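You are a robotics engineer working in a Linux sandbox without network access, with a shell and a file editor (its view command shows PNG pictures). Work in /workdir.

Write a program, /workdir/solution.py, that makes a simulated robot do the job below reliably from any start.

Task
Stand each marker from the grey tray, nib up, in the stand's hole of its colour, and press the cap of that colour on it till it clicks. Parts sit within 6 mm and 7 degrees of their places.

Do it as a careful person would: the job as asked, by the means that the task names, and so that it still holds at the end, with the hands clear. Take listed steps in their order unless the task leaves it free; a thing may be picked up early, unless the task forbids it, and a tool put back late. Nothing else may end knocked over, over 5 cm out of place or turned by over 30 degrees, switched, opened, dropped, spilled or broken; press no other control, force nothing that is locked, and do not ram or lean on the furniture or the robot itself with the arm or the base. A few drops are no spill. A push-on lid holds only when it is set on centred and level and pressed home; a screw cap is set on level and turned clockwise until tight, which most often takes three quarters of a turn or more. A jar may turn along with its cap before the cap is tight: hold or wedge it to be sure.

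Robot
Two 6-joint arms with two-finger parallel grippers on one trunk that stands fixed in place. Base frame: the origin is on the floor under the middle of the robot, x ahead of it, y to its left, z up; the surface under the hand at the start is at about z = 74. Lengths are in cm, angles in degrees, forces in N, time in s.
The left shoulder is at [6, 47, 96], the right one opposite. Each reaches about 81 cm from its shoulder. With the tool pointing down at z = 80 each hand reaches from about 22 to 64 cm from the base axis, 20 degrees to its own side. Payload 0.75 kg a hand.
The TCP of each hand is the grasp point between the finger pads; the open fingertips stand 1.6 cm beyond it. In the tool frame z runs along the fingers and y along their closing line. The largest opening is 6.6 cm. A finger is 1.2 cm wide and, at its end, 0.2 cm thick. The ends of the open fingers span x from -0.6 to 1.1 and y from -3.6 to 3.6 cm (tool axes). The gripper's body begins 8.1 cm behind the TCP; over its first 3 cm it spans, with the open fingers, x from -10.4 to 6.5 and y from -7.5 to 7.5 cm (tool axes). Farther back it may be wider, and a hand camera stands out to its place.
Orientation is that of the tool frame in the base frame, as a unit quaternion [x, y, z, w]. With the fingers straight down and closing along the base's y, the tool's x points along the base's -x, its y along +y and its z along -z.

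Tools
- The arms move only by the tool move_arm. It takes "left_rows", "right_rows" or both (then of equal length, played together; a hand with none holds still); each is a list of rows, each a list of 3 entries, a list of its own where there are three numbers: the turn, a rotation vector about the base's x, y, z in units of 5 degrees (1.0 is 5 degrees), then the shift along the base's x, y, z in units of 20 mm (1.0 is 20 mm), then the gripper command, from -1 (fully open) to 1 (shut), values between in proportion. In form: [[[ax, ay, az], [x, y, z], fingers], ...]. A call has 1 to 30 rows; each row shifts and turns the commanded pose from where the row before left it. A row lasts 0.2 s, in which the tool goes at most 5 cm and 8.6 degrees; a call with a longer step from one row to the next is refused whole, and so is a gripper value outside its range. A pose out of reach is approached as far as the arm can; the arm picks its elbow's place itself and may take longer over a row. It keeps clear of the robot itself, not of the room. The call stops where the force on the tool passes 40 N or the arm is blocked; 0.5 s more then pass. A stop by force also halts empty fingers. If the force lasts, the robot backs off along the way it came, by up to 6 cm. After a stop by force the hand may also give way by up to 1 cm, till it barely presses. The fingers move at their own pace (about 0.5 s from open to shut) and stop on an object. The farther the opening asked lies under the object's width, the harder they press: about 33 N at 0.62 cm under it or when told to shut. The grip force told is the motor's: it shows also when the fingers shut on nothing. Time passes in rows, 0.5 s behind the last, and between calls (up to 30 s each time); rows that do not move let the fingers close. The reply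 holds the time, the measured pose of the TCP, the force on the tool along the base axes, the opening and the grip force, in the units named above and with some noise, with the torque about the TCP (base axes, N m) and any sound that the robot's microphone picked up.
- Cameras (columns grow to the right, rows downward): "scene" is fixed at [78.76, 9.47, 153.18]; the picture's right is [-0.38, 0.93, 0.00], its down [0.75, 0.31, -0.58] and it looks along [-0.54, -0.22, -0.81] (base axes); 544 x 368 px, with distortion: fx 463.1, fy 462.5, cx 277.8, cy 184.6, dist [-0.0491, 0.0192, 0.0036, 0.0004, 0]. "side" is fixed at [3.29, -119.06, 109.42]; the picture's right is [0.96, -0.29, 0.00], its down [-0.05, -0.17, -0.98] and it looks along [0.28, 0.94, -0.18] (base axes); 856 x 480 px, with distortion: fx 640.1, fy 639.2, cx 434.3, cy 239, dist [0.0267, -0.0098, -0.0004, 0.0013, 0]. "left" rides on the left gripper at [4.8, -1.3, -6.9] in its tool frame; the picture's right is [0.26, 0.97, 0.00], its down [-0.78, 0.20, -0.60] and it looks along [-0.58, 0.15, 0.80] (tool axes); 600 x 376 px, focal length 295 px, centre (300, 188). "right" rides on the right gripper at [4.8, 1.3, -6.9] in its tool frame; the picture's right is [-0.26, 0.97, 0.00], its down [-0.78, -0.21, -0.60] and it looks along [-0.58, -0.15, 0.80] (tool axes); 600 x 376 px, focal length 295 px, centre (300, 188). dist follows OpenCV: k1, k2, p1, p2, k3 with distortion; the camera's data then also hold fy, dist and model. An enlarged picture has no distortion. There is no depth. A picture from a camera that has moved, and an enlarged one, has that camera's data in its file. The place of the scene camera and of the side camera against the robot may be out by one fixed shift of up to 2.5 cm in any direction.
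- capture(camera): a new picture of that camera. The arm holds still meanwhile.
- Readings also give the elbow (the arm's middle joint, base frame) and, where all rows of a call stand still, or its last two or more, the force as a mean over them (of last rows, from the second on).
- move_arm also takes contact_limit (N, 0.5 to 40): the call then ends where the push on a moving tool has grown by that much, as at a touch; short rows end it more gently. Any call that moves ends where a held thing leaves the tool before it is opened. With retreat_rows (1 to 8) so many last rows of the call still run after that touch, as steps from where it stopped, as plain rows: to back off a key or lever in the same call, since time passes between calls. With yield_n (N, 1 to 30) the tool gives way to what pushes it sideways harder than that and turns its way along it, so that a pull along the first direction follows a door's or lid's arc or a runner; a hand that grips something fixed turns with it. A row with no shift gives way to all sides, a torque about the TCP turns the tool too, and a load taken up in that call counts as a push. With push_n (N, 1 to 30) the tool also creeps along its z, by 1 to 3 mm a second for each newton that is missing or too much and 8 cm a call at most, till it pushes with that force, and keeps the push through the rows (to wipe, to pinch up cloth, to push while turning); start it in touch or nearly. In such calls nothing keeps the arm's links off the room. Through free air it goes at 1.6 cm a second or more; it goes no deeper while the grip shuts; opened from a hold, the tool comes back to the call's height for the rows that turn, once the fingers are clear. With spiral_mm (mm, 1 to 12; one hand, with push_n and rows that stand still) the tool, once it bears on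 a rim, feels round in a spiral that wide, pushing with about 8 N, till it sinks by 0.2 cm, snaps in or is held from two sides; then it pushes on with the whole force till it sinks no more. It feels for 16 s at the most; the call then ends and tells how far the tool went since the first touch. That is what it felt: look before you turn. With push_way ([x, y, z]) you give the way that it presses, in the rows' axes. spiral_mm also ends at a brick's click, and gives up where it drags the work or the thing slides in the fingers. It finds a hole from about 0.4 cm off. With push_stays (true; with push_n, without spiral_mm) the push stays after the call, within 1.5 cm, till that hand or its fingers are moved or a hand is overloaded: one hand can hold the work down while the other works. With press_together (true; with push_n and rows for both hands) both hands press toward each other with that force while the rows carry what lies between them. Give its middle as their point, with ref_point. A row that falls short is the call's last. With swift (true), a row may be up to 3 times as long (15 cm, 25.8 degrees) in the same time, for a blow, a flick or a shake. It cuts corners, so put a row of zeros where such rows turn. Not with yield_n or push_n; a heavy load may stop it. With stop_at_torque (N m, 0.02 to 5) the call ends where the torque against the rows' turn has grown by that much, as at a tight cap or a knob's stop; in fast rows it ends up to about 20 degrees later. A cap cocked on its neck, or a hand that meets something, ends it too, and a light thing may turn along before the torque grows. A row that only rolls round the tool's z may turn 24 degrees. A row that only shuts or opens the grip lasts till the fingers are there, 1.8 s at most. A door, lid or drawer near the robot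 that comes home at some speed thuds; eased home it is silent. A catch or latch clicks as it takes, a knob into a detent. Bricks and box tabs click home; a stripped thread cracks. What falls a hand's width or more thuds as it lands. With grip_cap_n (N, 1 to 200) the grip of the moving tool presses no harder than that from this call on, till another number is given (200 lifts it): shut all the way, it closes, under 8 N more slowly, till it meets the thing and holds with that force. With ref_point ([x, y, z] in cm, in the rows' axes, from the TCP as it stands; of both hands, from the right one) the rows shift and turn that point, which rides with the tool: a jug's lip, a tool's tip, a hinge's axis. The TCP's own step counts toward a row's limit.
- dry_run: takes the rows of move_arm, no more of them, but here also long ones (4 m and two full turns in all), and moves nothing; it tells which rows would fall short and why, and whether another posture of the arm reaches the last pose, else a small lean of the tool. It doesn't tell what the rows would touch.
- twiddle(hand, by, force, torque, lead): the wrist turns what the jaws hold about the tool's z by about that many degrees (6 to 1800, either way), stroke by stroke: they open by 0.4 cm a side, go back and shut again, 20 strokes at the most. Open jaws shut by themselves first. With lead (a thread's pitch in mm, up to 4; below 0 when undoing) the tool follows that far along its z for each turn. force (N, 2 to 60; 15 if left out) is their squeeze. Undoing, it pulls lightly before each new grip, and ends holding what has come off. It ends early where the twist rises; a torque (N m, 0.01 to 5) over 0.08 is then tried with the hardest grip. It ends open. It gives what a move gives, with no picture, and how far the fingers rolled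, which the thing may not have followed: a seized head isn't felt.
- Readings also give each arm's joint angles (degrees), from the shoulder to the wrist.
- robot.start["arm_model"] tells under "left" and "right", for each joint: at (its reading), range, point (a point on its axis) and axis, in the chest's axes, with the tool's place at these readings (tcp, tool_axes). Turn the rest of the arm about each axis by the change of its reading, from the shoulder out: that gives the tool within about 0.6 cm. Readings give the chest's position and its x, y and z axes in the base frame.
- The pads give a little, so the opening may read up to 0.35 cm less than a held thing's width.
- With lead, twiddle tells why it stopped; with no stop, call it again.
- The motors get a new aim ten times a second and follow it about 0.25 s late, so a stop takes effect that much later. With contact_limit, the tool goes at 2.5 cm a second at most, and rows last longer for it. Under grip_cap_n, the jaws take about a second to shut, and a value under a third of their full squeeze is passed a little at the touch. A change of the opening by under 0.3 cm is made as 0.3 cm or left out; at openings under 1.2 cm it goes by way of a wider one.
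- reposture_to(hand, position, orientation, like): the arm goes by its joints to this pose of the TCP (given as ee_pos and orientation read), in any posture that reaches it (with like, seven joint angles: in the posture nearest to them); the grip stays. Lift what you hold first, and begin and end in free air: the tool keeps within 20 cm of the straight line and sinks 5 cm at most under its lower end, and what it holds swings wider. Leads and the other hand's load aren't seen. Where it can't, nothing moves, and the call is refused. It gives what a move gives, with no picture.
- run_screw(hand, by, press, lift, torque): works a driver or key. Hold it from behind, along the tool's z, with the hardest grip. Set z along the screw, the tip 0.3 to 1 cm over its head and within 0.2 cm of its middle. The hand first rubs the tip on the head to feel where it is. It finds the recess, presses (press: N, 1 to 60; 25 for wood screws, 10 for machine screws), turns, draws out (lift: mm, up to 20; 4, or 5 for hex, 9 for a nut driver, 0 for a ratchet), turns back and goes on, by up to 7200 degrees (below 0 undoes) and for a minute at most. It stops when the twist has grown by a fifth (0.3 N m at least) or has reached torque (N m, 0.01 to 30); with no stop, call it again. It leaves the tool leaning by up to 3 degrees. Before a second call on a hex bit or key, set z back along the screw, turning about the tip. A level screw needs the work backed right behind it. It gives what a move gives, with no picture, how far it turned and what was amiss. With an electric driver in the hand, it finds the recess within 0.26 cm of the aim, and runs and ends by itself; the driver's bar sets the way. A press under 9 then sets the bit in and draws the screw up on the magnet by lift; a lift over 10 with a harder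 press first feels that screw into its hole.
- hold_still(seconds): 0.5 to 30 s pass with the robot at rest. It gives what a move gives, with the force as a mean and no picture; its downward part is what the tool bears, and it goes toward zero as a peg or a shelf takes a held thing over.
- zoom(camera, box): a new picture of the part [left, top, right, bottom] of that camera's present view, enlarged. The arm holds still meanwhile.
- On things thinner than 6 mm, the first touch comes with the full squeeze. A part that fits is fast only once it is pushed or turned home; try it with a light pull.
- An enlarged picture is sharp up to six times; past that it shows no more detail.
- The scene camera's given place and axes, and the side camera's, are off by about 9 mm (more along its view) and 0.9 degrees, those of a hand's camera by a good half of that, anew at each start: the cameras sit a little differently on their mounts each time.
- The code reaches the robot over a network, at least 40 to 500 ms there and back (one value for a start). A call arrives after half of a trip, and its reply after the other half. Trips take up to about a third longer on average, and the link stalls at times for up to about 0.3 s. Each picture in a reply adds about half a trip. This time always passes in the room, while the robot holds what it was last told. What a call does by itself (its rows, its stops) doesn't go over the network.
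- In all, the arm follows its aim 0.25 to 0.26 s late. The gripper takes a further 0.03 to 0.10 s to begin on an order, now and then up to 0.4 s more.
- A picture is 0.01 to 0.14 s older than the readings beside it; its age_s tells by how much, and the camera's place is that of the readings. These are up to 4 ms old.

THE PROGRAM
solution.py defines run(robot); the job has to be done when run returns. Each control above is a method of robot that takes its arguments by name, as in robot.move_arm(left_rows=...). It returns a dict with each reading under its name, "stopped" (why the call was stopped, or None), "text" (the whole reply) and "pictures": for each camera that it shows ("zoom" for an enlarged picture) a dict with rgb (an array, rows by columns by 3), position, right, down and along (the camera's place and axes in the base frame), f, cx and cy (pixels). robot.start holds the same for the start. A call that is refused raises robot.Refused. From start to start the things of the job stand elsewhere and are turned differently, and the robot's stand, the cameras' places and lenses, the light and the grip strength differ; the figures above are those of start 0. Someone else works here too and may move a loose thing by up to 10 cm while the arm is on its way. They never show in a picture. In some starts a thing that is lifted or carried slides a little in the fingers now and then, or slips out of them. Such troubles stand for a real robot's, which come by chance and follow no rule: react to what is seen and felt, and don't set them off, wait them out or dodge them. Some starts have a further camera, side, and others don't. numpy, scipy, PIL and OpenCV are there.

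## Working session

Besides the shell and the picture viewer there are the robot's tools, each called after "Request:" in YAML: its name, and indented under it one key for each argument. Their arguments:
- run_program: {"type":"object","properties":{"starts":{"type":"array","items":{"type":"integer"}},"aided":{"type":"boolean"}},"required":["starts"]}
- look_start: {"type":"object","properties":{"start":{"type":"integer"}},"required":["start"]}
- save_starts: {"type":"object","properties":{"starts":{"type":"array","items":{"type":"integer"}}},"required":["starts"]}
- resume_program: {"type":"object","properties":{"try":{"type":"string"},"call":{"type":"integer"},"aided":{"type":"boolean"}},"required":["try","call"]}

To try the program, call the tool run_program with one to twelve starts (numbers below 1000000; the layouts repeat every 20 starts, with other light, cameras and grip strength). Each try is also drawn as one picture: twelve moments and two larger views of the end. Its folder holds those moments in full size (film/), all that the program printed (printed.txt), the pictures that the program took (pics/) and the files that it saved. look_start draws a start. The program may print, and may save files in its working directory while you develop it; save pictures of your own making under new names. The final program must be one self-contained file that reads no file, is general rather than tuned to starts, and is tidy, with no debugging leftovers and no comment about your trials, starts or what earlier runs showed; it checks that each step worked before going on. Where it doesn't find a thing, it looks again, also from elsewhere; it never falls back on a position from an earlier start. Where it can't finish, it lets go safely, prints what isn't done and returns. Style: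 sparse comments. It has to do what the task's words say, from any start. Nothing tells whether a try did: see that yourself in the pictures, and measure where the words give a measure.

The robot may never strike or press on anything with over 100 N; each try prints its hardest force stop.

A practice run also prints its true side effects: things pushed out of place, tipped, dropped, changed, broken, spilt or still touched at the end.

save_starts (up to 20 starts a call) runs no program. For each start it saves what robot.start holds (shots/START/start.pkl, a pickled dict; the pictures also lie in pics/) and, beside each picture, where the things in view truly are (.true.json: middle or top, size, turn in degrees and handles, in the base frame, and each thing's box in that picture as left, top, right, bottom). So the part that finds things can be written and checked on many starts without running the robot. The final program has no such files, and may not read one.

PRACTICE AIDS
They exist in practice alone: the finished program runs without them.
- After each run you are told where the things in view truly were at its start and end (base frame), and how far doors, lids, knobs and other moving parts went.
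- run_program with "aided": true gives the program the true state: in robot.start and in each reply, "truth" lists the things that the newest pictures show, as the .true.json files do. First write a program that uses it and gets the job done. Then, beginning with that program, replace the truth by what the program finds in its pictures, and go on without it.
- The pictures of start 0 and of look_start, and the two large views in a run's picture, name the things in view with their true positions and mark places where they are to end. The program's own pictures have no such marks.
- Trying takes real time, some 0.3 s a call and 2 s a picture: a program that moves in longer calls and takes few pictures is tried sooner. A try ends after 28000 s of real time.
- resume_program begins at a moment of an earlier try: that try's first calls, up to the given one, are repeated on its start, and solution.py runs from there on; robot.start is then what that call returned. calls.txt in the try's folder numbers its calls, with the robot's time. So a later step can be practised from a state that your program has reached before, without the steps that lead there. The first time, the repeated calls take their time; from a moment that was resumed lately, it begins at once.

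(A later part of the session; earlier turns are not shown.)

```bash
cd /workdir && ls && wc -l src/* dev/* && cat mk.sh && cat src/a_kin.py
```

```text
__pycache__
dev
mk.sh
mont.py
mt.py
pics
runs
shots
solution.py
src
start0
tr.py
view
       254 src/a_kin.py
       223 src/b_see.py
       105 src/c_parts.py
       187 src/d_plan.py
        93 src/e_find.py
       311 src/f_job.py
         9 dev/a3.py
        26 dev/a4.py
        12 dev/a5.py
        20 dev/ba.py
        29 dev/ba2.py
        23 dev/ba3.py
        44 dev/ba4.py
        21 dev/col0.py
        41 dev/design.py
        21 dev/f1.py
         8 dev/f2.py
        19 dev/f3.py
        43 dev/f4.py
        24 dev/g1.py
        15 dev/g2.py
         9 dev/g3.py
        18 dev/g4.py
         2 dev/g5.py
        82 dev/hook.py
        39 dev/kin0.py
        13 dev/ld.py
        50 dev/p2.py
        27 dev/p3.py
        71 dev/p4.py
        28 dev/p5.py
        33 dev/pl1.py
      1237 dev/poses.pkl
        11 dev/s1.py
        10 dev/s2.py
        30 dev/s3.py
       156 dev/servo.pkl
        10 dev/sv1.py
         9 dev/sv2.py
        26 dev/t1.py
   3257375 dev/views.pkl
        81 dev/vis0.py
         9 dev/z1.py
   3260854 total
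#!/bin/bash
cat src/[a-z]_*.py "$@" > solution.py && python3 -m py_compile solution.py
"""Stands eight markers nib up in their stand and presses the caps on.

Both arms first calibrate themselves on the coloured rings of the stand. Markers and caps
are then found by fitting their known shapes to the hand cameras' pictures. One arm works
while the other watches. Lengths are in cm, angles in radians.
"""
import itertools
from collections import namedtuple

import cv2
import numpy as np
from numpy import degrees as deg, radians as rad
from numpy.linalg import norm
from scipy.optimize import least_squares
from scipy.spatial.transform import Rotation

UP = np.array([0., 0., 1.])


def rot_y(a):
    c, s = np.cos(a), np.sin(a)
    return np.array([[c, 0, s], [0, 1, 0], [-s, 0, c]])


def rot_z(a):
    c, s = np.cos(a), np.sin(a)
    return np.array([[c, -s, 0], [s, c, 0], [0, 0, 1]])


def turn(v):
    return cv2.Rodrigues(np.array(v, float))[0]


def turn_of(R):
    return Rotation.from_matrix(R).as_rotvec()


def unit(v):
    return v / (norm(v, axis=-1, keepdims=True) + 1e-12)


def wrap(a):
    return (a + np.pi) % (2 * np.pi) - np.pi


def heading(v):
    return np.arctan2(v[1], v[0])


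def level(a):
    return np.array([np.cos(a), np.sin(a), 0.])


def circle(n):
    a = np.arange(n) * 2 * np.pi / n
    return np.stack([np.cos(a), np.sin(a), 0 * a], 1)


def grid(*axes):
    return np.stack(np.meshgrid(*axes, indexing='ij'), -1)


def tool_axes(azimuth, pitch, roll=0.):
    """The tool points along azimuth, pitch below the horizontal, with its camera underneath."""
    return rot_z(azimuth) @ rot_y(np.pi / 2 + pitch) @ rot_z(roll)


class Trouble(Exception):
    """A step did not work out."""


# ---------------------------------------------------------------- arms

UPPER_ARM, FOREARM, HAND, BEND = np.hypot(30, 6), 30., 19.97, np.arctan2(6, 30)
LOWEST = rad([-172, -100, 27, -171, 14, -171])
HIGHEST = rad([172, 67, 170, 171, 122, 171])
FRICTION, LOAD_FRICTION = rad([.12, .2, .42, .2, .2, .25]), rad([0, .07, 0, 0, 0, 0])
SAG = rad([0, .135, .08, 1.2, .2, 0])
COMPLIANCE = rad([1.3, .22, .25, 5.7, 1.55, 5.7])
JOINT_STEP, JOINT_SCATTER = rad([.03, .03, .04, .08, .06, .15]), rad([.07, .12, .18, .22, .16, .25])
OPEN = 6.6
# Sections of a finger: z, least and greatest x, and its inner and outer face counted from the opening.
FINGER = np.array([[1.55, -.15, .95, 0, .2], [0, -.65, 1.35, .1, .9], [-2, -1.5, 1.9, .3, 1.9],
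                   [-5, -2.7, 3.1, .6, 2.9], [-7.7, -2.2, 2.2, .6, 2.9]])


def finger_corners(width, side):
    return np.array([[(x, side * (width / 2 + y), z) for x, y in ((x0, y0), (x1, y0), (x1, y1), (x0, y1))]
                     for z, x0, x1, y0, y1 in FINGER])


class Arm:
    """Joint-space control of one arm. All poses are true ones: readings plus calibration."""

    def __init__(self, robot, name):
        self.robot, self.name = robot, name
        self.side = 1 if name == 'left' else -1
        self.shoulder = np.array([6., 47. * self.side, 96.])
        self.offset = np.zeros(6)
        self.mount = np.zeros(6)
        self.opening = OPEN
        self.held = None
        self.other = None
        self.read(robot.start)
        self.aim = self.reading
        self.read_camera(robot.start['pictures'][name])

    def frames(self, q):
        base = rot_z(q[0])
        elbow = self.shoulder + base @ rot_y(q[1] + BEND)[:, 2] * UPPER_ARM
        fore = base @ rot_y(q[1] + q[2])
        wrist = elbow + fore[:, 2] * FOREARM
        rolled = fore @ rot_z(q[3])
        R = rolled @ rot_y(q[4]) @ rot_z(q[5])
        axes = np.array([UP, base[:, 1], base[:, 1], fore[:, 2], rolled[:, 1], R[:, 2]])
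        pivots = np.array([self.shoulder, self.shoulder, elbow, wrist, wrist, wrist])
        return wrist + R[:, 2] * HAND, R, axes, pivots

    def pose(self, q=None):
        return self.frames(self.q if q is None else q)[:2]

    def jacobian(self, q, point=np.zeros(3)):
        p, R, axes, pivots = self.frames(q)
        return np.vstack([np.cross(axes, p + R @ point - pivots).T, axes.T])

    def solve(self, p, R):
        w = p - R[:, 2] * HAND - self.shoulder
        c = (w @ w - UPPER_ARM ** 2 - FOREARM ** 2) / (2 * UPPER_ARM * FOREARM)
        if abs(c) >= 1:
            return None
        b = np.arccos(c)
        lean = np.arctan2(norm(w[:2]), w[2]) - np.arctan2(FOREARM * np.sin(b), UPPER_ARM + FOREARM * c)
        M = (rot_z(heading(w)) @ rot_y(lean + b)).T @ R
        q = np.array([heading(w), lean - BEND, b + BEND, np.arctan2(M[1, 2], M[0, 2]),
                      np.arccos(np.clip(M[2, 2], -1, 1)), np.arctan2(M[2, 1], -M[2, 0])])
        return q if (q - self.offset > LOWEST).all() and (q - self.offset < HIGHEST).all() else None

    def load(self, q):
        p, R, axes, pivots = self.frames(q)
        elbow, wrist = pivots[2], pivots[3]
        torque = np.zeros(6)
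        for last, centre, kg in ((1, (self.shoulder + elbow) / 2, .8), (2, .4 * elbow + .6 * wrist, .95),
                                 (4, wrist + 8 * R[:, 2], .85)):
            torque[:last + 1] += (axes * np.cross(centre - pivots, UP)).sum(1)[:last + 1] * .098 * kg
        return torque

    @property
    def q(self):
        return self.reading + self.offset

    def read(self, reply):
        n, s = self.name, -self.side
        q = rad(np.delete(reply[n + '_joint angles'], 2)) * [s, 1, 1, s, 1, s]
        p, R = self.pose(q)
        miss = np.r_[reply[n + '_ee_pos'] - p, turn_of(Rotation.from_quat(reply[n + '_orientation']).as_matrix() @ R.T)]
        w = np.repeat([1 / .015, 1 / rad(.06)], 3)
        J = self.jacobian(q) * w[:, None]
        self.reading = q + np.linalg.solve(J.T @ J + np.eye(6) / rad(.05) ** 2, J.T @ (miss * w))
        self.width = reply[n + '_gripper_width']
        self.force = np.array(reply[n + '_contact_force'])

    def read_camera(self, picture):
        p, R = self.pose(self.reading)
        axes, place = camera_frame(picture)
        self.camera = R.T @ axes, R.T @ (place - p)
        self.lens = picture['f'], np.array([picture['cx'], picture['cy']]), np.array(picture['rgb'].shape[1::-1])
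        self.tint = tint_of(picture['rgb'])

    def camera_pose(self, p, R):
        axes, place = self.camera
        return R @ axes @ turn(self.mount[:3]), p + R @ (place + self.mount[3:])

    def view_pose(self, target, R, distance):
        """The joint angles that show the target above the fingers from that distance, or None."""
        axes, place = self.camera
        return self.solve(target - R @ (place + axes @ unit(np.array([0, -.3, 1])) * distance), R)

    def follow(self, path, opening=None, rest=2, lead=1., touching=False, **options):
        """Runs through joint positions, one to a row. Each joint is led by its friction and let go at the end."""
        if opening is not None:
            self.opening = opening
        last, way = self.q, np.zeros(6)
        aim = self.aim
        aims = [aim + SAG * self.load(last)]
        for q in path:
            moves = np.abs(q - last) > JOINT_STEP
            way, last = np.where(moves, np.sign(q - last), way), np.where(moves, q, last)
            aim, load = np.where(moves, q - self.offset, aim), self.load(q)
            slack = lead * way * (FRICTION + LOAD_FRICTION * np.abs(load))
            aims.append(aim + SAG * load + slack)
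        reply = self.send(aims + aims[-1:] * rest + [aim + SAG * self.load(last)], **options)
        self.aim = self.reading if reply['stopped'] else aim + (0 if touching else .5) * np.abs(way) * (self.reading - aim)
        return reply

    def send(self, aims, **options):
        fingers = float(np.clip(1 - 2 * self.opening / OPEN, -1, 1))
        poses = [self.pose(q) for q in aims]
        rows = []
        for (p0, R0), (p1, R1) in zip(poses, poses[1:]):
            spin, shift = deg(turn_of(R1 @ R0.T)) / 5, (p1 - p0) / 2
            n = int(max(norm(spin) / 1.65, norm(shift) / 2.4)) + 1
            rows += [[(spin / n).tolist(), (shift / n).tolist(), fingers]] * n
        parts = -(-len(rows) // 30)
        for i in range(parts):
            part = rows[i * len(rows) // parts:(i + 1) * len(rows) // parts]
            reply = self.robot.move_arm(**{self.name + '_rows': part}, **options)
            self.read(reply)
            if reply['stopped']:
                break
        return reply

    def sweep(self, q0, q1, step=3.):
        n = int(max(norm(self.pose(q1)[0] - self.pose(q0)[0]) / step, norm(q1 - q0) / rad(2 * step))) + 2
        return [q0 + (q1 - q0) * t * t * (3 - 2 * t) for t in np.arange(1, n + 1) / n]

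    def line(self, p1, R1, step=1.):
        p0, R0 = self.pose()
        spin = turn_of(R1 @ R0.T)
        n = int(max(norm(p1 - p0) / step, norm(spin) / rad(4 * step))) + 1
        path = [self.solve(p0 + (p1 - p0) * t, turn(spin * t) @ R0) for t in np.arange(1, n + 1) / n]
        if any(q is None for q in path):
            raise Trouble('a pose is out of reach')
        return path

    def settle(self, p, R, point=np.zeros(3), within=.1, tries=7):
        """Corrects the pose until that point of the tool is in place, moving as few joints as will do."""
        for left in range(tries, -1, -1):
            p0, R0 = self.pose()
            miss = np.r_[p + R @ point - p0 - R0 @ point, 3 * turn_of(R @ R0.T)]
            if norm(miss) < within or not left:
                return norm(miss) < 3 * within
            J = self.jacobian(self.q, point) * np.repeat([1, 3], 3)[:, None]
            scatter = (JOINT_SCATTER * norm(J, axis=0)) ** 2
            steps = [np.linalg.lstsq(np.vstack([J * used, np.eye(6)]), np.r_[miss, np.zeros(6)], rcond=None)[0]
                     for used in itertools.product((0, 1), repeat=6)]
            step = min(steps, key=lambda s: norm(J @ s - miss) ** 2 + (scatter @ (np.abs(s) > 1e-6) if s.any() else 9))
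            self.follow([self.q + step], lead=.85)

    def grip(self, opening, **options):
        return self.follow([], opening, rest=1, **options)

    def look(self, at=None, span=None):
        """A picture from the hand's camera, enlarged to show span cm around a point if one is given."""
        if at is None:
            picture = self.robot.capture(camera=self.name)['pictures'][self.name]
            self.tint = tint_of(picture['rgb'])
            return View(picture, self)
        R, t = self.camera_pose(*self.pose())
        f, middle, size = self.lens
        ray = (at - t) @ R
        half = size / 2 * np.clip(span * f / ray[2] / size[1], 1 / 5, 1)
        pixel = np.clip(ray[:2] / ray[2] * f + middle, half, size - half)
        box = np.round(np.r_[pixel - half, pixel + half]).astype(int).tolist()
        return View(self.robot.zoom(camera=self.name, box=box)['pictures']['zoom'], self)
```

```bash
cd /workdir && cat src/b_see.py src/c_parts.py
```

```text
# ---------------------------------------------------------------- pictures

COLOURS = ['orange', 'purple', 'pink', 'yellow', 'green', 'red', 'blue', 'black']
# hue, its spread, least saturation
PAINT = {'red': (2, 13, .3), 'orange': (24, 12, .6), 'yellow': (50, 12, .42), 'green': (142, 30, .28),
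         'blue': (234, 18, .28), 'purple': (266, 18, .28), 'pink': (327, 18, .28)}


def ramp(x, zero, one):
    return np.clip((x - zero) / (one - zero), 0, 1)


def likeness(rgb, colour):
    """From 0 to 1: how well white-balanced pixels match a colour."""
    hsv = cv2.cvtColor(rgb.reshape(-1, 1, 3), cv2.COLOR_RGB2HSV).reshape(rgb.shape)
    h, s, v = hsv[..., 0], hsv[..., 1], hsv[..., 2]
    if colour == 'black':
        return ramp(v, .5, .3) * ramp(s * v, .12, .07)
    hue, spread, least = PAINT[colour]
    return ramp(np.abs((h - hue + 180) % 360 - 180), spread, .6 * spread) * ramp(s, least, least + .12) * ramp(v, .08, .16)


def strength(rgb, colour):
    """Like likeness, but without thresholds, so that it falls most steeply at a glossy part's very rim."""
    hsv = cv2.cvtColor(rgb.reshape(-1, 1, 3), cv2.COLOR_RGB2HSV).reshape(rgb.shape)
    h, s, v = hsv[..., 0], hsv[..., 1], hsv[..., 2]
    if colour == 'black':
        return ramp(np.log(v + .1), .1, -1.8) * ramp(s * v, .2, .06)
    hue, spread, _ = PAINT[colour]
    return ramp(np.abs((h - hue + 180) % 360 - 180), 1.6 * spread, .8 * spread) * s * v / (v + .05)


def white_of(rgb):
    x = rgb[::3, ::3].reshape(-1, 3).astype(np.float32) + 1
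    grey = x[np.ptp(x, axis=1) < .3 * x.mean(1)]
    if len(grey) < 50:
        grey = x
    return np.median(grey[grey.mean(1) >= np.percentile(grey.mean(1), 80)], 0)


def tint_of(rgb):
    white = white_of(rgb)
    return white / white.mean()


def camera_frame(picture):
    axes = np.array([picture['right'], picture['down'], picture['along']]).T
    return Rotation.from_matrix(axes).as_matrix(), np.array(picture['position'], float)


class View:
    """A white-balanced picture and the calibrated pose of its camera."""

    def __init__(self, picture, arm):
        self.rgb = picture['rgb'] / (arm.tint * white_of(picture['rgb']).mean())
        self.f, self.centre = picture['f'], np.array([picture['cx'], picture['cy']]) - .5
        self.size = np.array(self.rgb.shape[1::-1])
        self.arm, self.reading, self.width = arm, arm.reading, arm.width
        p, R = arm.pose(arm.reading)
        axes, place = camera_frame(picture)
        self.in_tool = R.T @ axes, R.T @ (place - p)
        self.locate(arm.offset, arm.mount)
        self.paints = {}
        self.free = np.ones(self.rgb.shape[:2], np.uint8)
        for hand in (arm, arm.other):
            self.cover_fingers(*hand.pose(), hand.width)

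    def cover_fingers(self, p, R, width):
        for side in (1, -1):
            corners = p + finger_corners(width, side) @ R.T
            for X in map(np.vstack, zip(corners, corners[1:])):
                if ((X - self.t) @ self.R)[:, 2].min() > .3:
                    hull = cv2.convexHull(np.int32(np.clip(self.project(X), -2e4, 2e4)))
                    cv2.fillConvexPoly(self.free, hull, 0)
                    cv2.polylines(self.free, [hull], True, 0, 3 + int(.2 * self.scale(p)))

    def locate(self, offset, mount):
        self.tool = p, R = self.arm.pose(self.reading + offset)
        self.R = R @ self.in_tool[0] @ turn(mount[:3])
        self.t = p + R @ (self.in_tool[1] + mount[3:])

    def project(self, X, R=None, t=None):
        Y = (X - (self.t if t is None else t)) @ (self.R if R is None else R)
        return Y[..., :2] / np.maximum(Y[..., 2:], .1) * self.f + self.centre

    def shows(self, uv, margin=3):
        return ((uv > margin) & (uv < self.size - 1 - margin)).all(-1)

    def clear(self, uv):
        return self.shows(uv) & (self.sample(uv, self.free) > 0)

    def scale(self, X):
        return self.f / np.maximum((X - self.t) @ self.R[:, 2], 1)

    def paint(self, colour):
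        if colour not in self.paints:
            self.paints[colour] = likeness(self.rgb, colour)
        return self.paints[colour]

    def sample(self, uv, image=None):
        image = self.rgb if image is None else image
        flat = uv.reshape(-1, 2).astype(np.float32)
        padded = np.vstack([flat, np.zeros((-len(flat) % 512, 2), np.float32)]).reshape(-1, 512, 2)
        values = cv2.remap(image, padded, None, cv2.INTER_LINEAR, borderValue=0)
        return values.reshape((-1,) + image.shape[2:])[:len(flat)].reshape(uv.shape[:-1] + image.shape[2:])

    def edges(self, uv, normals, colour, reach):
        """Seeks along the normals where the colour ends. Gives the places, which were found, and what lies outside."""
        steps = np.arange(-int(2 * reach) - 6, int(2 * reach) + 7) * .5
        lines = self.sample(uv[:, None] + normals[:, None] * steps[:, None])
        drop = cv2.filter2D(likeness(lines, colour), -1, np.float32([[1, 1, 1, 1, 0, -1, -1, -1, -1]]) / 4)[:, 6:-6]
        best = np.argmax(drop - .1 * (steps[6:-6] / reach) ** 2, 1)
        rows = np.arange(len(uv))
        window = lines[rows[:, None], best[:, None] + np.arange(1, 12)]
        outside = window[:, -2:].mean(1)
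        step = window[:, :2].mean(1) - outside
        share = ((window - outside[:, None]) * step[:, None]).sum(2) / ((step ** 2).sum(1)[:, None] + 1e-6)
        fine = (share[:, 1:-1].sum(1) - 4.5) * .5
        found = uv + normals * (steps[best + 6] + fine - .15)[:, None]
        good = (drop[rows, best] > .4) & self.shows(found, 4) & (np.abs(fine) < 1.5) & (norm(step, axis=1) > .08)
        return found, good, outside

    def rims(self, uv, normals, colour, reach, inset):
        """Seeks along the normals where a part of that colour ends. Gives the places and which were found."""
        span, depth = int(2 * reach) + 1, int(2 * inset) + 2
        steps = np.arange(-span - depth - 6, span + 7) * .5
        lines = self.sample(uv[:, None] + normals[:, None] * steps[:, None])
        kernel = np.float32([[.3, .7, 1, 1, .6, 0, -.6, -1, -1, -.7, -.3]]) / 3.6
        drop = cv2.filter2D(strength(lines, colour), -1, kernel)[:, depth + 6:-6]
        inside = likeness(lines, colour)[:, 6:-depth - 6]
        score = drop * inside * (1 - .3 * np.linspace(-1, 1, 2 * span + 1) ** 2)
        score[:, 1:-1] *= (drop[:, 1:-1] >= drop[:, :-2]) & (drop[:, 1:-1] >= drop[:, 2:])
        rows, best = np.arange(len(uv)), score[:, 1:-1].argmax(1) + 1
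        before, peak, after = (drop[rows, best + i] for i in (-1, 0, 1))
        fine = np.clip(.5 * (after - before) / (2 * peak - before - after + 1e-6), -.5, .5)
        return uv + normals * .5 * (best - span + fine)[:, None], score[rows, best] > .06


# ---------------------------------------------------------------- the stand

# The stand's frame lies on the tray's floor, under the middle of the holes.
FLOOR = 74.4
HOLES = np.array([[(i // 4 - .5) * 4.6, (i % 4 - 1.5) * 4.8, 4.5 + i // 4 * 1.585] for i in range(8)])
RING_OUTER, RING_INNER = (1.714, 1.74), (1.08, 1.134)


def on_stand(stand, X):
    """From the stand's frame (x, y, z, yaw) to the base frame."""
    return X @ rot_z(stand[3]).T + stand[:3]


def seek_stand(view, around, span, yaws, cell=.25):
    """The pose at which the pattern of coloured rings matches the picture best, and the score."""
    offsets = np.arange(-span - 10, span + 10, cell)
    n, edge = len(offsets), int(10 / cell)
    r = norm(grid(*[np.arange(-8, 9) * cell] * 2), axis=-1)
    annulus = np.float32((r > 1) & (r < 1.8))
    maps = []
    for colour, hole in zip(COLOURS[:7], HOLES):
        plane = grid(offsets + around[0], offsets + around[1], [around[2] + hole[2]])[:, :, 0]
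        match = cv2.filter2D(likeness(view.sample(view.project(plane)), colour), -1, annulus / annulus.sum())
        maps.append(np.sqrt(np.maximum(match, 0)))
    best = 0, None
    for yaw in yaws:
        cells = np.round(HOLES @ rot_z(yaw).T / cell).astype(int)
        score = sum(m[edge + i:n - edge + i, edge + j:n - edge + j] for m, (i, j, _) in zip(maps, cells))
        i, j = np.unravel_index(score.argmax(), score.shape)
        if score[i, j] > best[0]:
            best = score[i, j], np.array([around[0] + offsets[edge + i], around[1] + offsets[edge + j], around[2], yaw])
    return best


def sight_stand(view, stand):
    """Fits the rings' edges. Gives the pixels of the holes' middles and which rings were well seen, or None."""
    R, t = view.R, view.t
    rim = circle(36)
    for reach in (10, 7, 4, 2.5, 2):
        points, pixels, normals, seen = [], [], [], np.zeros(8)
        for i, colour in enumerate(COLOURS):
            rims = [on_stand(stand, HOLES[i] + rim * r[i // 4]) for r in (RING_OUTER, RING_INNER)]
            outer, inner = (view.project(X, R, t) for X in rims)
            along = np.roll(outer, -1, 0) - np.roll(outer, 1, 0)
            n = unit(along[:, ::-1] * [1, -1])
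            n *= np.sign(((outer - inner) * n).sum())
            wide = ((outer - inner) * n).sum(1) > 3.2
            for X, uv, way in [(rims[0], outer, n), (rims[1], inner, -n)][:1 if reach > 3 else 2]:
                found, good, beyond = view.edges(uv, way, colour, reach)
                if reach < 3:
                    good &= wide & (beyond[:, 0] > 1.15 * beyond[:, 2]) & (beyond[:, 0] > .25)
                points.append(X[good]), pixels.append(found[good]), normals.append(way[good])
                seen[i] += good.sum()
        points, pixels, normals = map(np.vstack, (points, pixels, normals))
        if len(points) < 40:
            return None

        def misses(x):
            return np.r_[((view.project(points, R @ turn(x[:3]), t + x[3:]) - pixels) * normals).sum(1), 10 * x[:3], .5 * x[3:]]
        fit = least_squares(misses, np.zeros(6), loss='cauchy', f_scale=reach / 5, xtol=1e-4)
        R, t = R @ turn(fit.x[:3]), t + fit.x[3:]
    if (seen > 20).sum() < 4 or np.median(np.abs(fit.fun)) > .45:
        return None
    return view.project(on_stand(stand, HOLES), R, t), seen > 20


def calibrate(arms, stand, sightings):
    """Fits the stand's pose, the joints' zero errors and the cameras' mounts to all sightings of the stand."""
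    spread = np.r_[rad([1, .8, .8, 3, 1.5, 2.5]), rad([.5] * 3), [.5] * 3]

    def misses(x):
        out = [(x[2:3] - FLOOR) / .3, x[4:16] / spread, x[16:] / spread]
        for view, pixels, seen in sightings:
            own = x[4:].reshape(2, 12)[arms.index(view.arm)]
            view.locate(own[:6], own[6:])
            out.append((view.project(on_stand(x[:4], HOLES)) - pixels)[seen].ravel() / (view.f / 600))
        return np.concatenate(out)
    x = np.concatenate([stand] + [np.r_[arm.offset, arm.mount] for arm in arms])
    fit = least_squares(misses, x, x_scale=np.r_[1, 1, 1, .02, spread, spread], loss='soft_l1', f_scale=2, xtol=1e-5)
    misses(fit.x)
    for arm, own in zip(arms, fit.x[4:].reshape(2, 12)):
        arm.offset, arm.mount = own[:6], own[6:]
    return fit.x[:4], np.sqrt(np.mean(fit.fun[25:] ** 2))


# ---------------------------------------------------------------- markers and caps

# Length, radius and coloured bands of the sketch and the whiteboard kind. A band is a list of
# (place along the axis, radius); the axis points up when the part is in its place.
SHAPES = {
    'marker': [(13., .72, [[(2.49, .71), (4.32, .71)], [(-6.49, .66), (-4.91, .74)], [(6.01, .19), (6.49, .08)]]),
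               (11.54, .79, [[(1.71, .78), (3.31, .78)], [(-5.75, .71), (-4.9, .75)], [(5.28, .27), (5.75, .11)]])],
    'cap': [(3.12, .73, [[(-1.56, .755), (1.42, .685), (1.56, .55)]]),
            (3.4, .79, [[(-1.7, .815), (1.58, .755), (1.7, .64)]])]}


class Part:
    def __init__(self, kind, colour):
        self.kind, self.colour, self.name = kind, colour, colour + ' ' + kind
        self.length, self.radius, self.bands = SHAPES[kind][COLOURS.index(colour) // 4]
        self.band_middle = (self.bands[0][0][0] + self.bands[0][-1][0]) / 2
        self.centre = self.axis = None
        self.placed = False

    def at(self, s):
        return self.centre + s * self.axis

    def outline(self, centre, axis, view, bands, gap):
        """Points round the coloured bands as this camera sees them: places on the axis, offsets from it, pixel normals."""
        places, offsets, tangents, outward = [], [], [], []
        for band in bands:
            s, r = np.array(band).T
            eye = unit(view.t - centre - s.mean() * axis)
            across = unit(np.cross(axis, eye))
            front = np.cross(across, axis)
            run = np.cumsum(np.r_[0, np.hypot(np.diff(s), np.diff(r))])
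            t = np.linspace(.08, run[-1] - .08, int(run[-1] / gap) + 2)
            slope = np.interp(t + .02, run, np.c_[s, r] @ [1, 1j]) - np.interp(t - .02, run, np.c_[s, r] @ [1, 1j])
            for way in (across, -across):
                places.append(np.interp(t, run, s))
                offsets.append(np.outer(np.interp(t, run, r), way))
                tangents.append(np.outer(slope.real, axis) + np.outer(slope.imag, way))
                outward.append(np.tile(way, (len(t), 1)))
            for end, sign in ((0, -1), (-1, 1)):
                shows_face = abs(s[end]) > self.length / 2 - .1 and sign * axis @ eye > 0
                bulge = -front if shows_face else front
                a = np.linspace(.6, np.pi - .6, int(2 * r[end] / gap) + 1)
                places.append(np.full(len(a), s[end]))
                offsets.append(r[end] * (np.outer(np.cos(a), across) + np.outer(np.sin(a), bulge)))
                tangents.append(np.outer(-np.sin(a), across) + np.outer(np.cos(a), bulge))
                outward.append(np.tile(sign * axis, (len(a), 1)))
        places, offsets = np.concatenate(places)[:, None], np.vstack(offsets)
        X = centre + places * axis + offsets
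        uv = view.project(X)
        normals = unit(view.project(X + .01 * unit(np.vstack(tangents))) - uv)[:, ::-1] * [1, -1]
        normals *= np.sign(((view.project(X + .01 * np.vstack(outward)) - uv) * normals).sum(1))[:, None]
        return places, offsets, normals

    def match(self, views, starts, shifts, bands):
        """Tries each (centre, axis) with each shift. Gives the best score, from 0 to 1, and its pose."""
        best = -1, None, None
        for centre, axis in starts:
            contrast = seen = 0
            for view in views:
                places, offsets, normals = self.outline(centre, axis, view, bands, .5)
                uv = view.project(centre + places * axis + offsets + shifts[:, None])
                step = normals * .22 * view.scale(centre)
                paint, clear = view.paint(self.colour), view.clear(uv)
                contrast = contrast + clear * (view.sample(uv - step, paint) - view.sample(uv + step, paint))
                seen = seen + clear
            scores = (contrast / np.maximum(seen, 1)).mean(1)
            if scores.max() > best[0]:
                best = scores.max(), centre + shifts[scores.argmax()], axis
        return best

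    def fit(self, views, centre, axis, prior, reaches=(.5, .4, .25, .14, .12), bands=None):
        """Refines a pose on the edges of the coloured bands. prior(centre, axis) gives further misses in sigmas."""
        for reach in reaches:
            found, shown = [], 0
            for view in views:
                places, offsets, normals = self.outline(centre, axis, view, bands or self.bands, .12)
                uv = view.project(centre + places * axis + offsets)
                scale = view.scale(centre + places * axis)
                pixels, good = view.rims(uv, normals, self.colour, max(2, reach * scale.mean()), .14 * scale.mean())
                clear = view.clear(uv)
                good &= clear & view.clear(pixels)
                shown += clear.sum()
                found.append([view] + [x[good] for x in (places, offsets, normals, pixels, np.hypot(.5, .025 * scale))])
            basis = np.linalg.svd(axis[None])[2][1:]

            def misses(x):
                c, a = centre + x[:3], unit(axis + x[3:5] @ basis)
                edges = [((v.project(c + s * a + off + shift @ v.R.T[:2]) - uv) * n).sum(1) / sigma
                         for (v, s, off, n, uv, sigma), shift in zip(found, x[5:].reshape(-1, 2))]
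                return np.concatenate([soften(e, 1 + 30 * reach ** 2) for e in edges] + [2 * prior(c, a), x[5:] / .04])
            result = least_squares(misses, np.zeros(5 + 2 * len(views)), xtol=1e-3, ftol=1e-3, max_nfev=15)
            centre, axis = centre + result.x[:3], unit(axis + result.x[3:5] @ basis)
        support = np.exp(-.5 * result.fun[:sum(len(f[1]) for f in found)] ** 2).sum()
        return Fit(support / max(shown, 20), centre, axis)


class Fit(namedtuple('Fit', 'quality centre axis')):
    def __gt__(self, other):
        return self.quality > other.quality


def soften(miss, scale):
    return scale * np.sign(miss) * np.sqrt(np.log1p((miss / scale) ** 2))
```

```bash
cd /workdir && cat src/d_plan.py src/e_find.py
```

```text
# ---------------------------------------------------------------- planning

HOLE_DEPTH, TRAY_FLOOR = 3.9, .4
TRAY = np.array([[-15.6, -30.65], [5.55, -30.65], [5.55, 30.65], [-15.6, 30.65]])
PEGS = grid([-8.6, -13.2], HOLES[:4, 1], [0]).reshape(-1, 3)
CRADLES = grid([-5.65, -12.85], [-27.5, -23, -18.5, -14, 14, 18.5, 23, 27.5], [.2]).reshape(-1, 3)
# The two tiers, the tray, the table, and the room behind the tray, where other things stand.
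BLOCKS = np.array([[[-4.6, -9.7, -1], [4.7, 9.7, HOLES[0, 2]]], [[0, -9.7, -1], [4.7, 9.7, HOLES[4, 2]]],
                   [[-16, -31, -9], [6, 31, -.4]], [[-19.7, -99, -9], [99, 99, -.8]],
                   [[8.5, -99, -9], [99, 99, 2]], [[12.5, -99, -9], [99, 99, 11]], [[19, -99, -9], [99, 99, 24]]])
PLATFORM = np.array([[[-40, -99, 0], [17, 99, 83.5]]])
PAD_X, TIP = .4, FINGER[0, 0]

# A part's middle and axis in the tool frame, and the opening with which the fingers pass round it.
Hold = namedtuple('Hold', 'centre axis opening')
Move = namedtuple('Move', 'cost arm hold p R')


def shell(low, high, step=1.7):
    X = grid(*[np.linspace(a, b, int((b - a) / step) + 2) for a, b in zip(low, high)]).reshape(-1, 3)
    return X[(np.isclose(X, low) | np.isclose(X, high)).any(1)]


def finger_points():
    heights = np.r_[np.arange(TIP, -2, -.35), np.arange(-2.4, -7.5, -.7)]
    sections = np.array([np.interp(-heights, -FINGER[:, 0], column) for column in FINGER.T]).T
    return np.array([(x, side * y, z) for z, x0, x1, y0, y1 in sections for side in (1, -1)
                     for x in np.linspace(x0, x1, 4 if z > -1 else 6) for y in (y0 + 1e-3, y1)])


FINGER_POINTS = finger_points()
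PALM_POINTS = np.vstack([shell([-3.3, -7.6, -10.3], [3.3, 7.6, -7.7]), shell([4.3, -2.6, -9.6], [6.6, 2.6, -7.2]),
                         shell([-11.6, -3.2, -15], [-4, 3.2, -9.7], 2.2)])


def hand_spheres(arm, q, opening, part=None, hold=None):
    """Centres and radii of spheres that stand for the hand, the forearm and what is held."""
    p, R, _, pivots = arm.frames(q)
    fingers = FINGER_POINTS + np.sign(FINGER_POINTS) * [0, opening / 2, 0]
    groups = [(p + fingers @ R.T, 0), (p + PALM_POINTS @ R.T, .6), (np.linspace(p - 13 * R[:, 2], pivots[3], 4), 4.2),
              (np.linspace(pivots[3], pivots[2], 10), 3.8)]
    if part:
        along = np.linspace(-1, 1, 12)[:, None] * (part.length / 2 - part.radius / 2)
        groups.append((p + (hold.centre + along * hold.axis) @ R.T, part.radius))
    return np.vstack([X for X, _ in groups]), np.concatenate([np.full(len(X), r) for X, r in groups])


def arm_rods(arm):
    p, R, _, pivots = arm.frames(arm.q)
    w = arm.width / 2
    hand = [([PAD_X, s * (w + .3), .6], [0, s * (w + 1.2), -3], 1.2) for s in (1, -1)]
    hand += [([0, -w - .5, -5], [0, w + .5, -5], 3.2), ([0, -5.5, -9], [0, 5.5, -9], 3.8),
             ([5.2, 0, -8.5], [0, 0, -10], 2.4), ([-8.5, 0, -12.5], [0, 0, -13], 4.5), ([0, 0, -13], [0, 0, -HAND], 4.2)]
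    if arm.held:
        part, hold = arm.held
        hand.append(rod_of(part, hold.centre, hold.axis))
    return [(p + R @ a, p + R @ b, r) for a, b, r in hand] + [(pivots[3], pivots[2], 4), (pivots[2], pivots[0], 5)]


def rod_of(part, centre, axis):
    half = axis * (part.length / 2 - .55 * part.radius)
    return centre - half, centre + half, part.radius


def box_gaps(X, boxes):
    d = np.maximum(boxes[:, 0] - X[:, None], X[:, None] - boxes[:, 1])
    return (np.sqrt((np.maximum(d, 0) ** 2).sum(2)) + np.minimum(d.max(2), 0)).min(1)


class Room:
    """Distances to the stand, the tray and a list of rods (end, end, radius)."""

    def __init__(self, stand, rods):
        rim = np.c_[TRAY, [.2] * 4]
        fixed = [(a, b, .48) for a, b in zip(rim, np.roll(rim, 1, 0))] + [(p, p + .75 * UP, .44) for p in PEGS]
        fixed += [(p + [-.15, y, 0], p + [.15, y, .2], .25) for p in CRADLES for y in (-1, 1)]
        rods = [(on_stand(stand, a), on_stand(stand, b), r) for a, b, r in fixed] + rods
        self.stand = stand
        self.starts, ends, self.radii = (np.array(x) for x in zip(*rods))
        self.spans = ends - self.starts

    def gaps(self, X):
        along = X @ self.spans.T - (self.starts * self.spans).sum(1)
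        lengths = (self.spans ** 2).sum(1)
        t = np.clip(along / lengths, 0, 1)
        square = (X ** 2).sum(1)[:, None] - 2 * X @ self.starts.T + (self.starts ** 2).sum(1) + t * (t * lengths - 2 * along)
        rods = (np.sqrt(np.abs(square)) - self.radii).min(1)
        return np.minimum(rods, np.minimum(box_gaps(self.local(X), BLOCKS), box_gaps(X, PLATFORM)))

    def local(self, X):
        return (X - self.stand[:3]) @ rot_z(self.stand[3])

    def floor(self, X):
        x = self.local(X)[:2]
        return self.stand[2] - (0 if (x > TRAY[0]).all() and (x < TRAY[2]).all() else TRAY_FLOOR)

    def clearance(self, arm, q, opening, *held):
        X, radii = hand_spheres(arm, q, opening, *held)
        return (self.gaps(X) - radii).min()


def is_lying(axis):
    return abs(axis[2]) < .7


def tool_pose(hold, centre, axis, spin):
    """The tool's pose that puts a held part there. spin turns the hand about the part's axis."""
    def frame(a, towards):
        n = unit(towards - (towards @ a) * a)
        return np.array([a, n, np.cross(a, n)]).T
    R = turn(axis * spin) @ frame(axis, -UP if is_lying(axis) else level(0)) @ frame(hold.axis, UP).T
    return centre - R @ hold.centre, R


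def side_holds(part, axis):
    """Holds across the part, as (cost, hold, spins). tilt is the tool's pitch once the part stands upright."""
    places = [6.5 - part.length / 2] if part.kind == 'marker' else [0, -.45, .45, -.9, .9]
    lying = is_lying(axis)
    for tilt, flip, place, lean, slack in itertools.product(
            rad([-10, 0, 10, 20, 30, 42] if lying else [30, 45, 60]), (1, -1), places,
            rad([0, 10] if lying else [0]), (.55, .3)):
        opening = 2 * (part.radius + slack)
        depth = (part.radius - .12 - .55 * abs(np.sin(tilt)) - (opening / 2 + .2) * lean) / np.cos(tilt) if lying else .9
        a = np.array([-flip * np.cos(tilt), 0, -np.sin(tilt)])
        cost = (abs(tilt - rad(20 if lying else 45)) * 2 + (flip < 0) * .7 + .8 * (place - places[0]) ** 2 + 5 * lean
                + (.55 - slack) * 3 + 8 * max(0, .42 - depth))
        spins = ([lean, -lean] if lean else [0]) if lying else rad(np.arange(0, 360, 15))
        if depth > .2:
            yield cost, Hold(np.array([PAD_X, 0, TIP - depth]) - place * a, a, opening), spins


def end_holds(part):
    """Holds from end to end, to draw a cap out of a tight spot."""
    for tilt, flip, shift, slack in itertools.product(rad([0, 14, 28, 40]), (1, -1), (0, -.25, .25), (.55, .3)):
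        depth = (part.radius - .12 - .55 * np.sin(tilt)) / np.cos(tilt)
        hold = Hold(np.array([PAD_X + shift, 0, TIP - depth]), np.array([0., flip, 0]), part.length + 2 * slack)
        yield 1 + tilt + 2 * abs(shift) + (.55 - slack) * 3, hold, [tilt, -tilt] if tilt else [0]


def best_move(room, arm, hold, centre, axis, spins, lift, least=.12):
    """The cheapest of these ways to have the open hand round a part there, or None."""
    best = None
    for spin in spins:
        p, R = tool_pose(hold, centre, axis, spin)
        q = arm.solve(p, R)
        above = q is not None and arm.solve(p + lift * UP, R)
        if q is None or above is None:
            continue
        margin = min((q - LOWEST).min(), (HIGHEST - q).min(), (above - LOWEST).min())
        cost = 5 * max(0, .25 - margin)
        if best and cost >= best.cost:
            continue
        gap = room.clearance(arm, q, hold.opening)
        cost += 4 * max(0, .7 - gap) ** 2 + 6 * max(0, .25 - gap)
        if gap > least and (not best or cost < best.cost) and room.clearance(arm, (3 * q + above) / 4, hold.opening) > least:
            best = Move(cost, arm, hold, p, R)
    return best


def plan_pick(room, arms, part, centre, axis, holds, then, least=.12):
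    """The cheapest pick for which then(arm, hold) knows how to go on, or None."""
    best = None
    for cost, hold, spins in sorted(holds, key=lambda h: h[0]):
        for arm in arms:
            if best and cost >= best.cost:
                return best
            move = best_move(room, arm, hold, centre, axis, spins, 4, least)
            if move and (not best or cost + move.cost < best.cost):
                onward = then(arm, hold)
                if onward and (not best or cost + move.cost + onward.cost < best.cost):
                    best = move._replace(cost=cost + move.cost + onward.cost)
    return best


def plan_place(room, arm, part, hold, centre):
    """How to bring a held part upright to that place. A marker may be let go before it is right down."""
    moves = []
    for short in (0, 1, 1.8) if part.kind == 'marker' else (0,):
        move = best_move(room, arm, hold._replace(opening=2 * part.radius + .8), centre + short * UP, UP,
                         -arm.side * rad([15, 25, 5, 35, -5, 45, -15, 55, 65, 80]), HOLE_DEPTH + 1.5 - short, .25)
        if move:
            moves.append(move._replace(cost=move.cost + .4 * short))
            if move.cost < .3:
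                break
    return min(moves, key=lambda m: m.cost, default=None)


# ---------------------------------------------------------------- finding the parts

def shifts_in(a, b, span, step):
    offsets = np.arange(-span, span + step / 2, step)
    return grid(offsets, offsets).reshape(-1, 2) @ np.array([a, b])


def disc(cells):
    return cv2.getStructuringElement(cv2.MORPH_ELLIPSE, (cells, cells))


def refine_loose(part, views, room, centre, axis):
    """Fits a part that rests on the tray or the table. A cap is tried both ways round."""
    lying = is_lying(axis)
    height = room.floor(centre) + (part.radius if lying else part.length / 2)

    def prior(c, a):
        return soften(np.r_[(c[2] - height) / .08, a[2:] / .02 if lying else a[:2] / .04], 8)
    fit = part.fit(views, centre, axis, prior)
    if part.kind == 'cap':
        fit = max(part.fit(views, fit.centre, way * fit.axis, prior, (.2, .12)) for way in (1, -1))
    return fit


def find_near(part, views, room, spot, axes, span):
    """Looks for a loose part with its main band about that spot and its axis among those given."""
    starts = []
    for axis in axes:
        height = room.floor(spot) + (part.radius if is_lying(axis) else part.length / 2)
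        starts.append((np.r_[spot[:2], height] - part.band_middle * axis, axis))
    score, centre, axis = part.match(views, starts, shifts_in(level(0), level(np.pi / 2), span, .25), part.bands[:2])
    return refine_loose(part, views, room, centre, axis) if score > .25 else None


def find_anywhere(part, views, room, barred):
    """Looks for a loose part on the table round the stand, except at the barred spots."""
    plane = on_stand(room.stand, grid(np.arange(-20, 16, .25), np.arange(-50, 50, .25), [.6])[:, :, 0])
    paint = seen = 0
    for view in views:
        uv = view.project(plane)
        clear = view.clear(uv)
        paint, seen = paint + clear * view.sample(uv, view.paint(part.colour)), seen + clear
    paint = cv2.morphologyEx(np.float32(paint / np.maximum(seen, 1)), cv2.MORPH_CLOSE, disc(2))
    blobs = cv2.morphologyEx(paint, cv2.MORPH_OPEN, disc(3)) - cv2.morphologyEx(paint, cv2.MORPH_OPEN, disc(13))
    blobs[box_gaps(room.local(plane.reshape(-1, 3)), BLOCKS[:1]).reshape(paint.shape) < 0] = 0
    blurred = cv2.GaussianBlur(blobs, None, 2)
    response = blurred.copy()
    for spot in barred:
        response[norm((plane - spot)[..., :2], axis=-1) < 1.5] = 0
    fits = []
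    for _ in range(16):
        cell = np.unravel_index(response.argmax(), response.shape)
        if response[cell] < .3:
            break
        spot = plane[cell]
        response[norm(plane - spot, axis=-1) < 2.4] = 0
        showing = [v for v in views if v.clear(v.project(spot + circle(8) * 1.5)).mean() > .7]
        showing = sorted(showing, key=lambda v: norm(v.t - spot))[:3]
        if not showing:
            continue
        if part.kind == 'cap':
            axes, span = list(circle(24)[:12]) + [UP], 1.25
        else:
            apart = np.abs(norm(plane - spot, axis=-1) - (part.band_middle + part.length / 2 - .6)) < .6
            way = unit(spot - plane[apart][blurred[apart].argmax()])
            axes, span = [rot_z(a) @ way for a in rad([-4, -2, 0, 2, 4])], .75
            showing += [v for v in views if v not in showing and v.clear(v.project(spot - 8 * way))][:2]
        fits.append(find_near(part, showing, room, spot, axes, span))
    return max((f for f in fits if f and f.quality > .45), default=None)


def find_held(part, hold, views, p, R):
    """Where a held part is now: it may have slid or swung between the fingers."""
    centre, axis, pad, closing = p + R @ hold.centre, R @ hold.axis, p + R @ [PAD_X, 0, 1], R[:, 1]
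    starts = [(pad + M @ (centre - pad), M @ axis) for M in (turn(closing * a) for a in rad(np.arange(-24, 25, 3)))]
    _, start, way = part.match(views, starts, shifts_in(axis, np.cross(axis, closing), 1.2, .2), part.bands[:2])

    def prior(c, a):
        return np.r_[(c - p) @ closing / .08, a @ closing / .02, soften((c - centre) / .3, 1), soften((a - axis) / .05, 1)]
    return max(part.fit(views, c, a, prior) for c, a in ((start, way), (centre, axis)))


def find_standing(part, views, mouth, bands):
    """Fits a marker that is expected upright in the hole with that mouth."""
    centre = mouth + (part.length / 2 - HOLE_DEPTH) * UP
    shifts = grid(*[np.arange(-.9, 1, .3)] * 2, np.arange(-.6, 2.5, .3)).reshape(-1, 3)
    _, start, _ = part.match(views, [(centre, UP)], shifts, bands[:1])

    def prior(c, a):
        return np.r_[(c + a * (mouth[2] - 1.5 - c[2]) / a[2] - mouth)[:2] / .1, a[:2] / .08]
    return part.fit(views, start, UP, prior, bands=bands)
```

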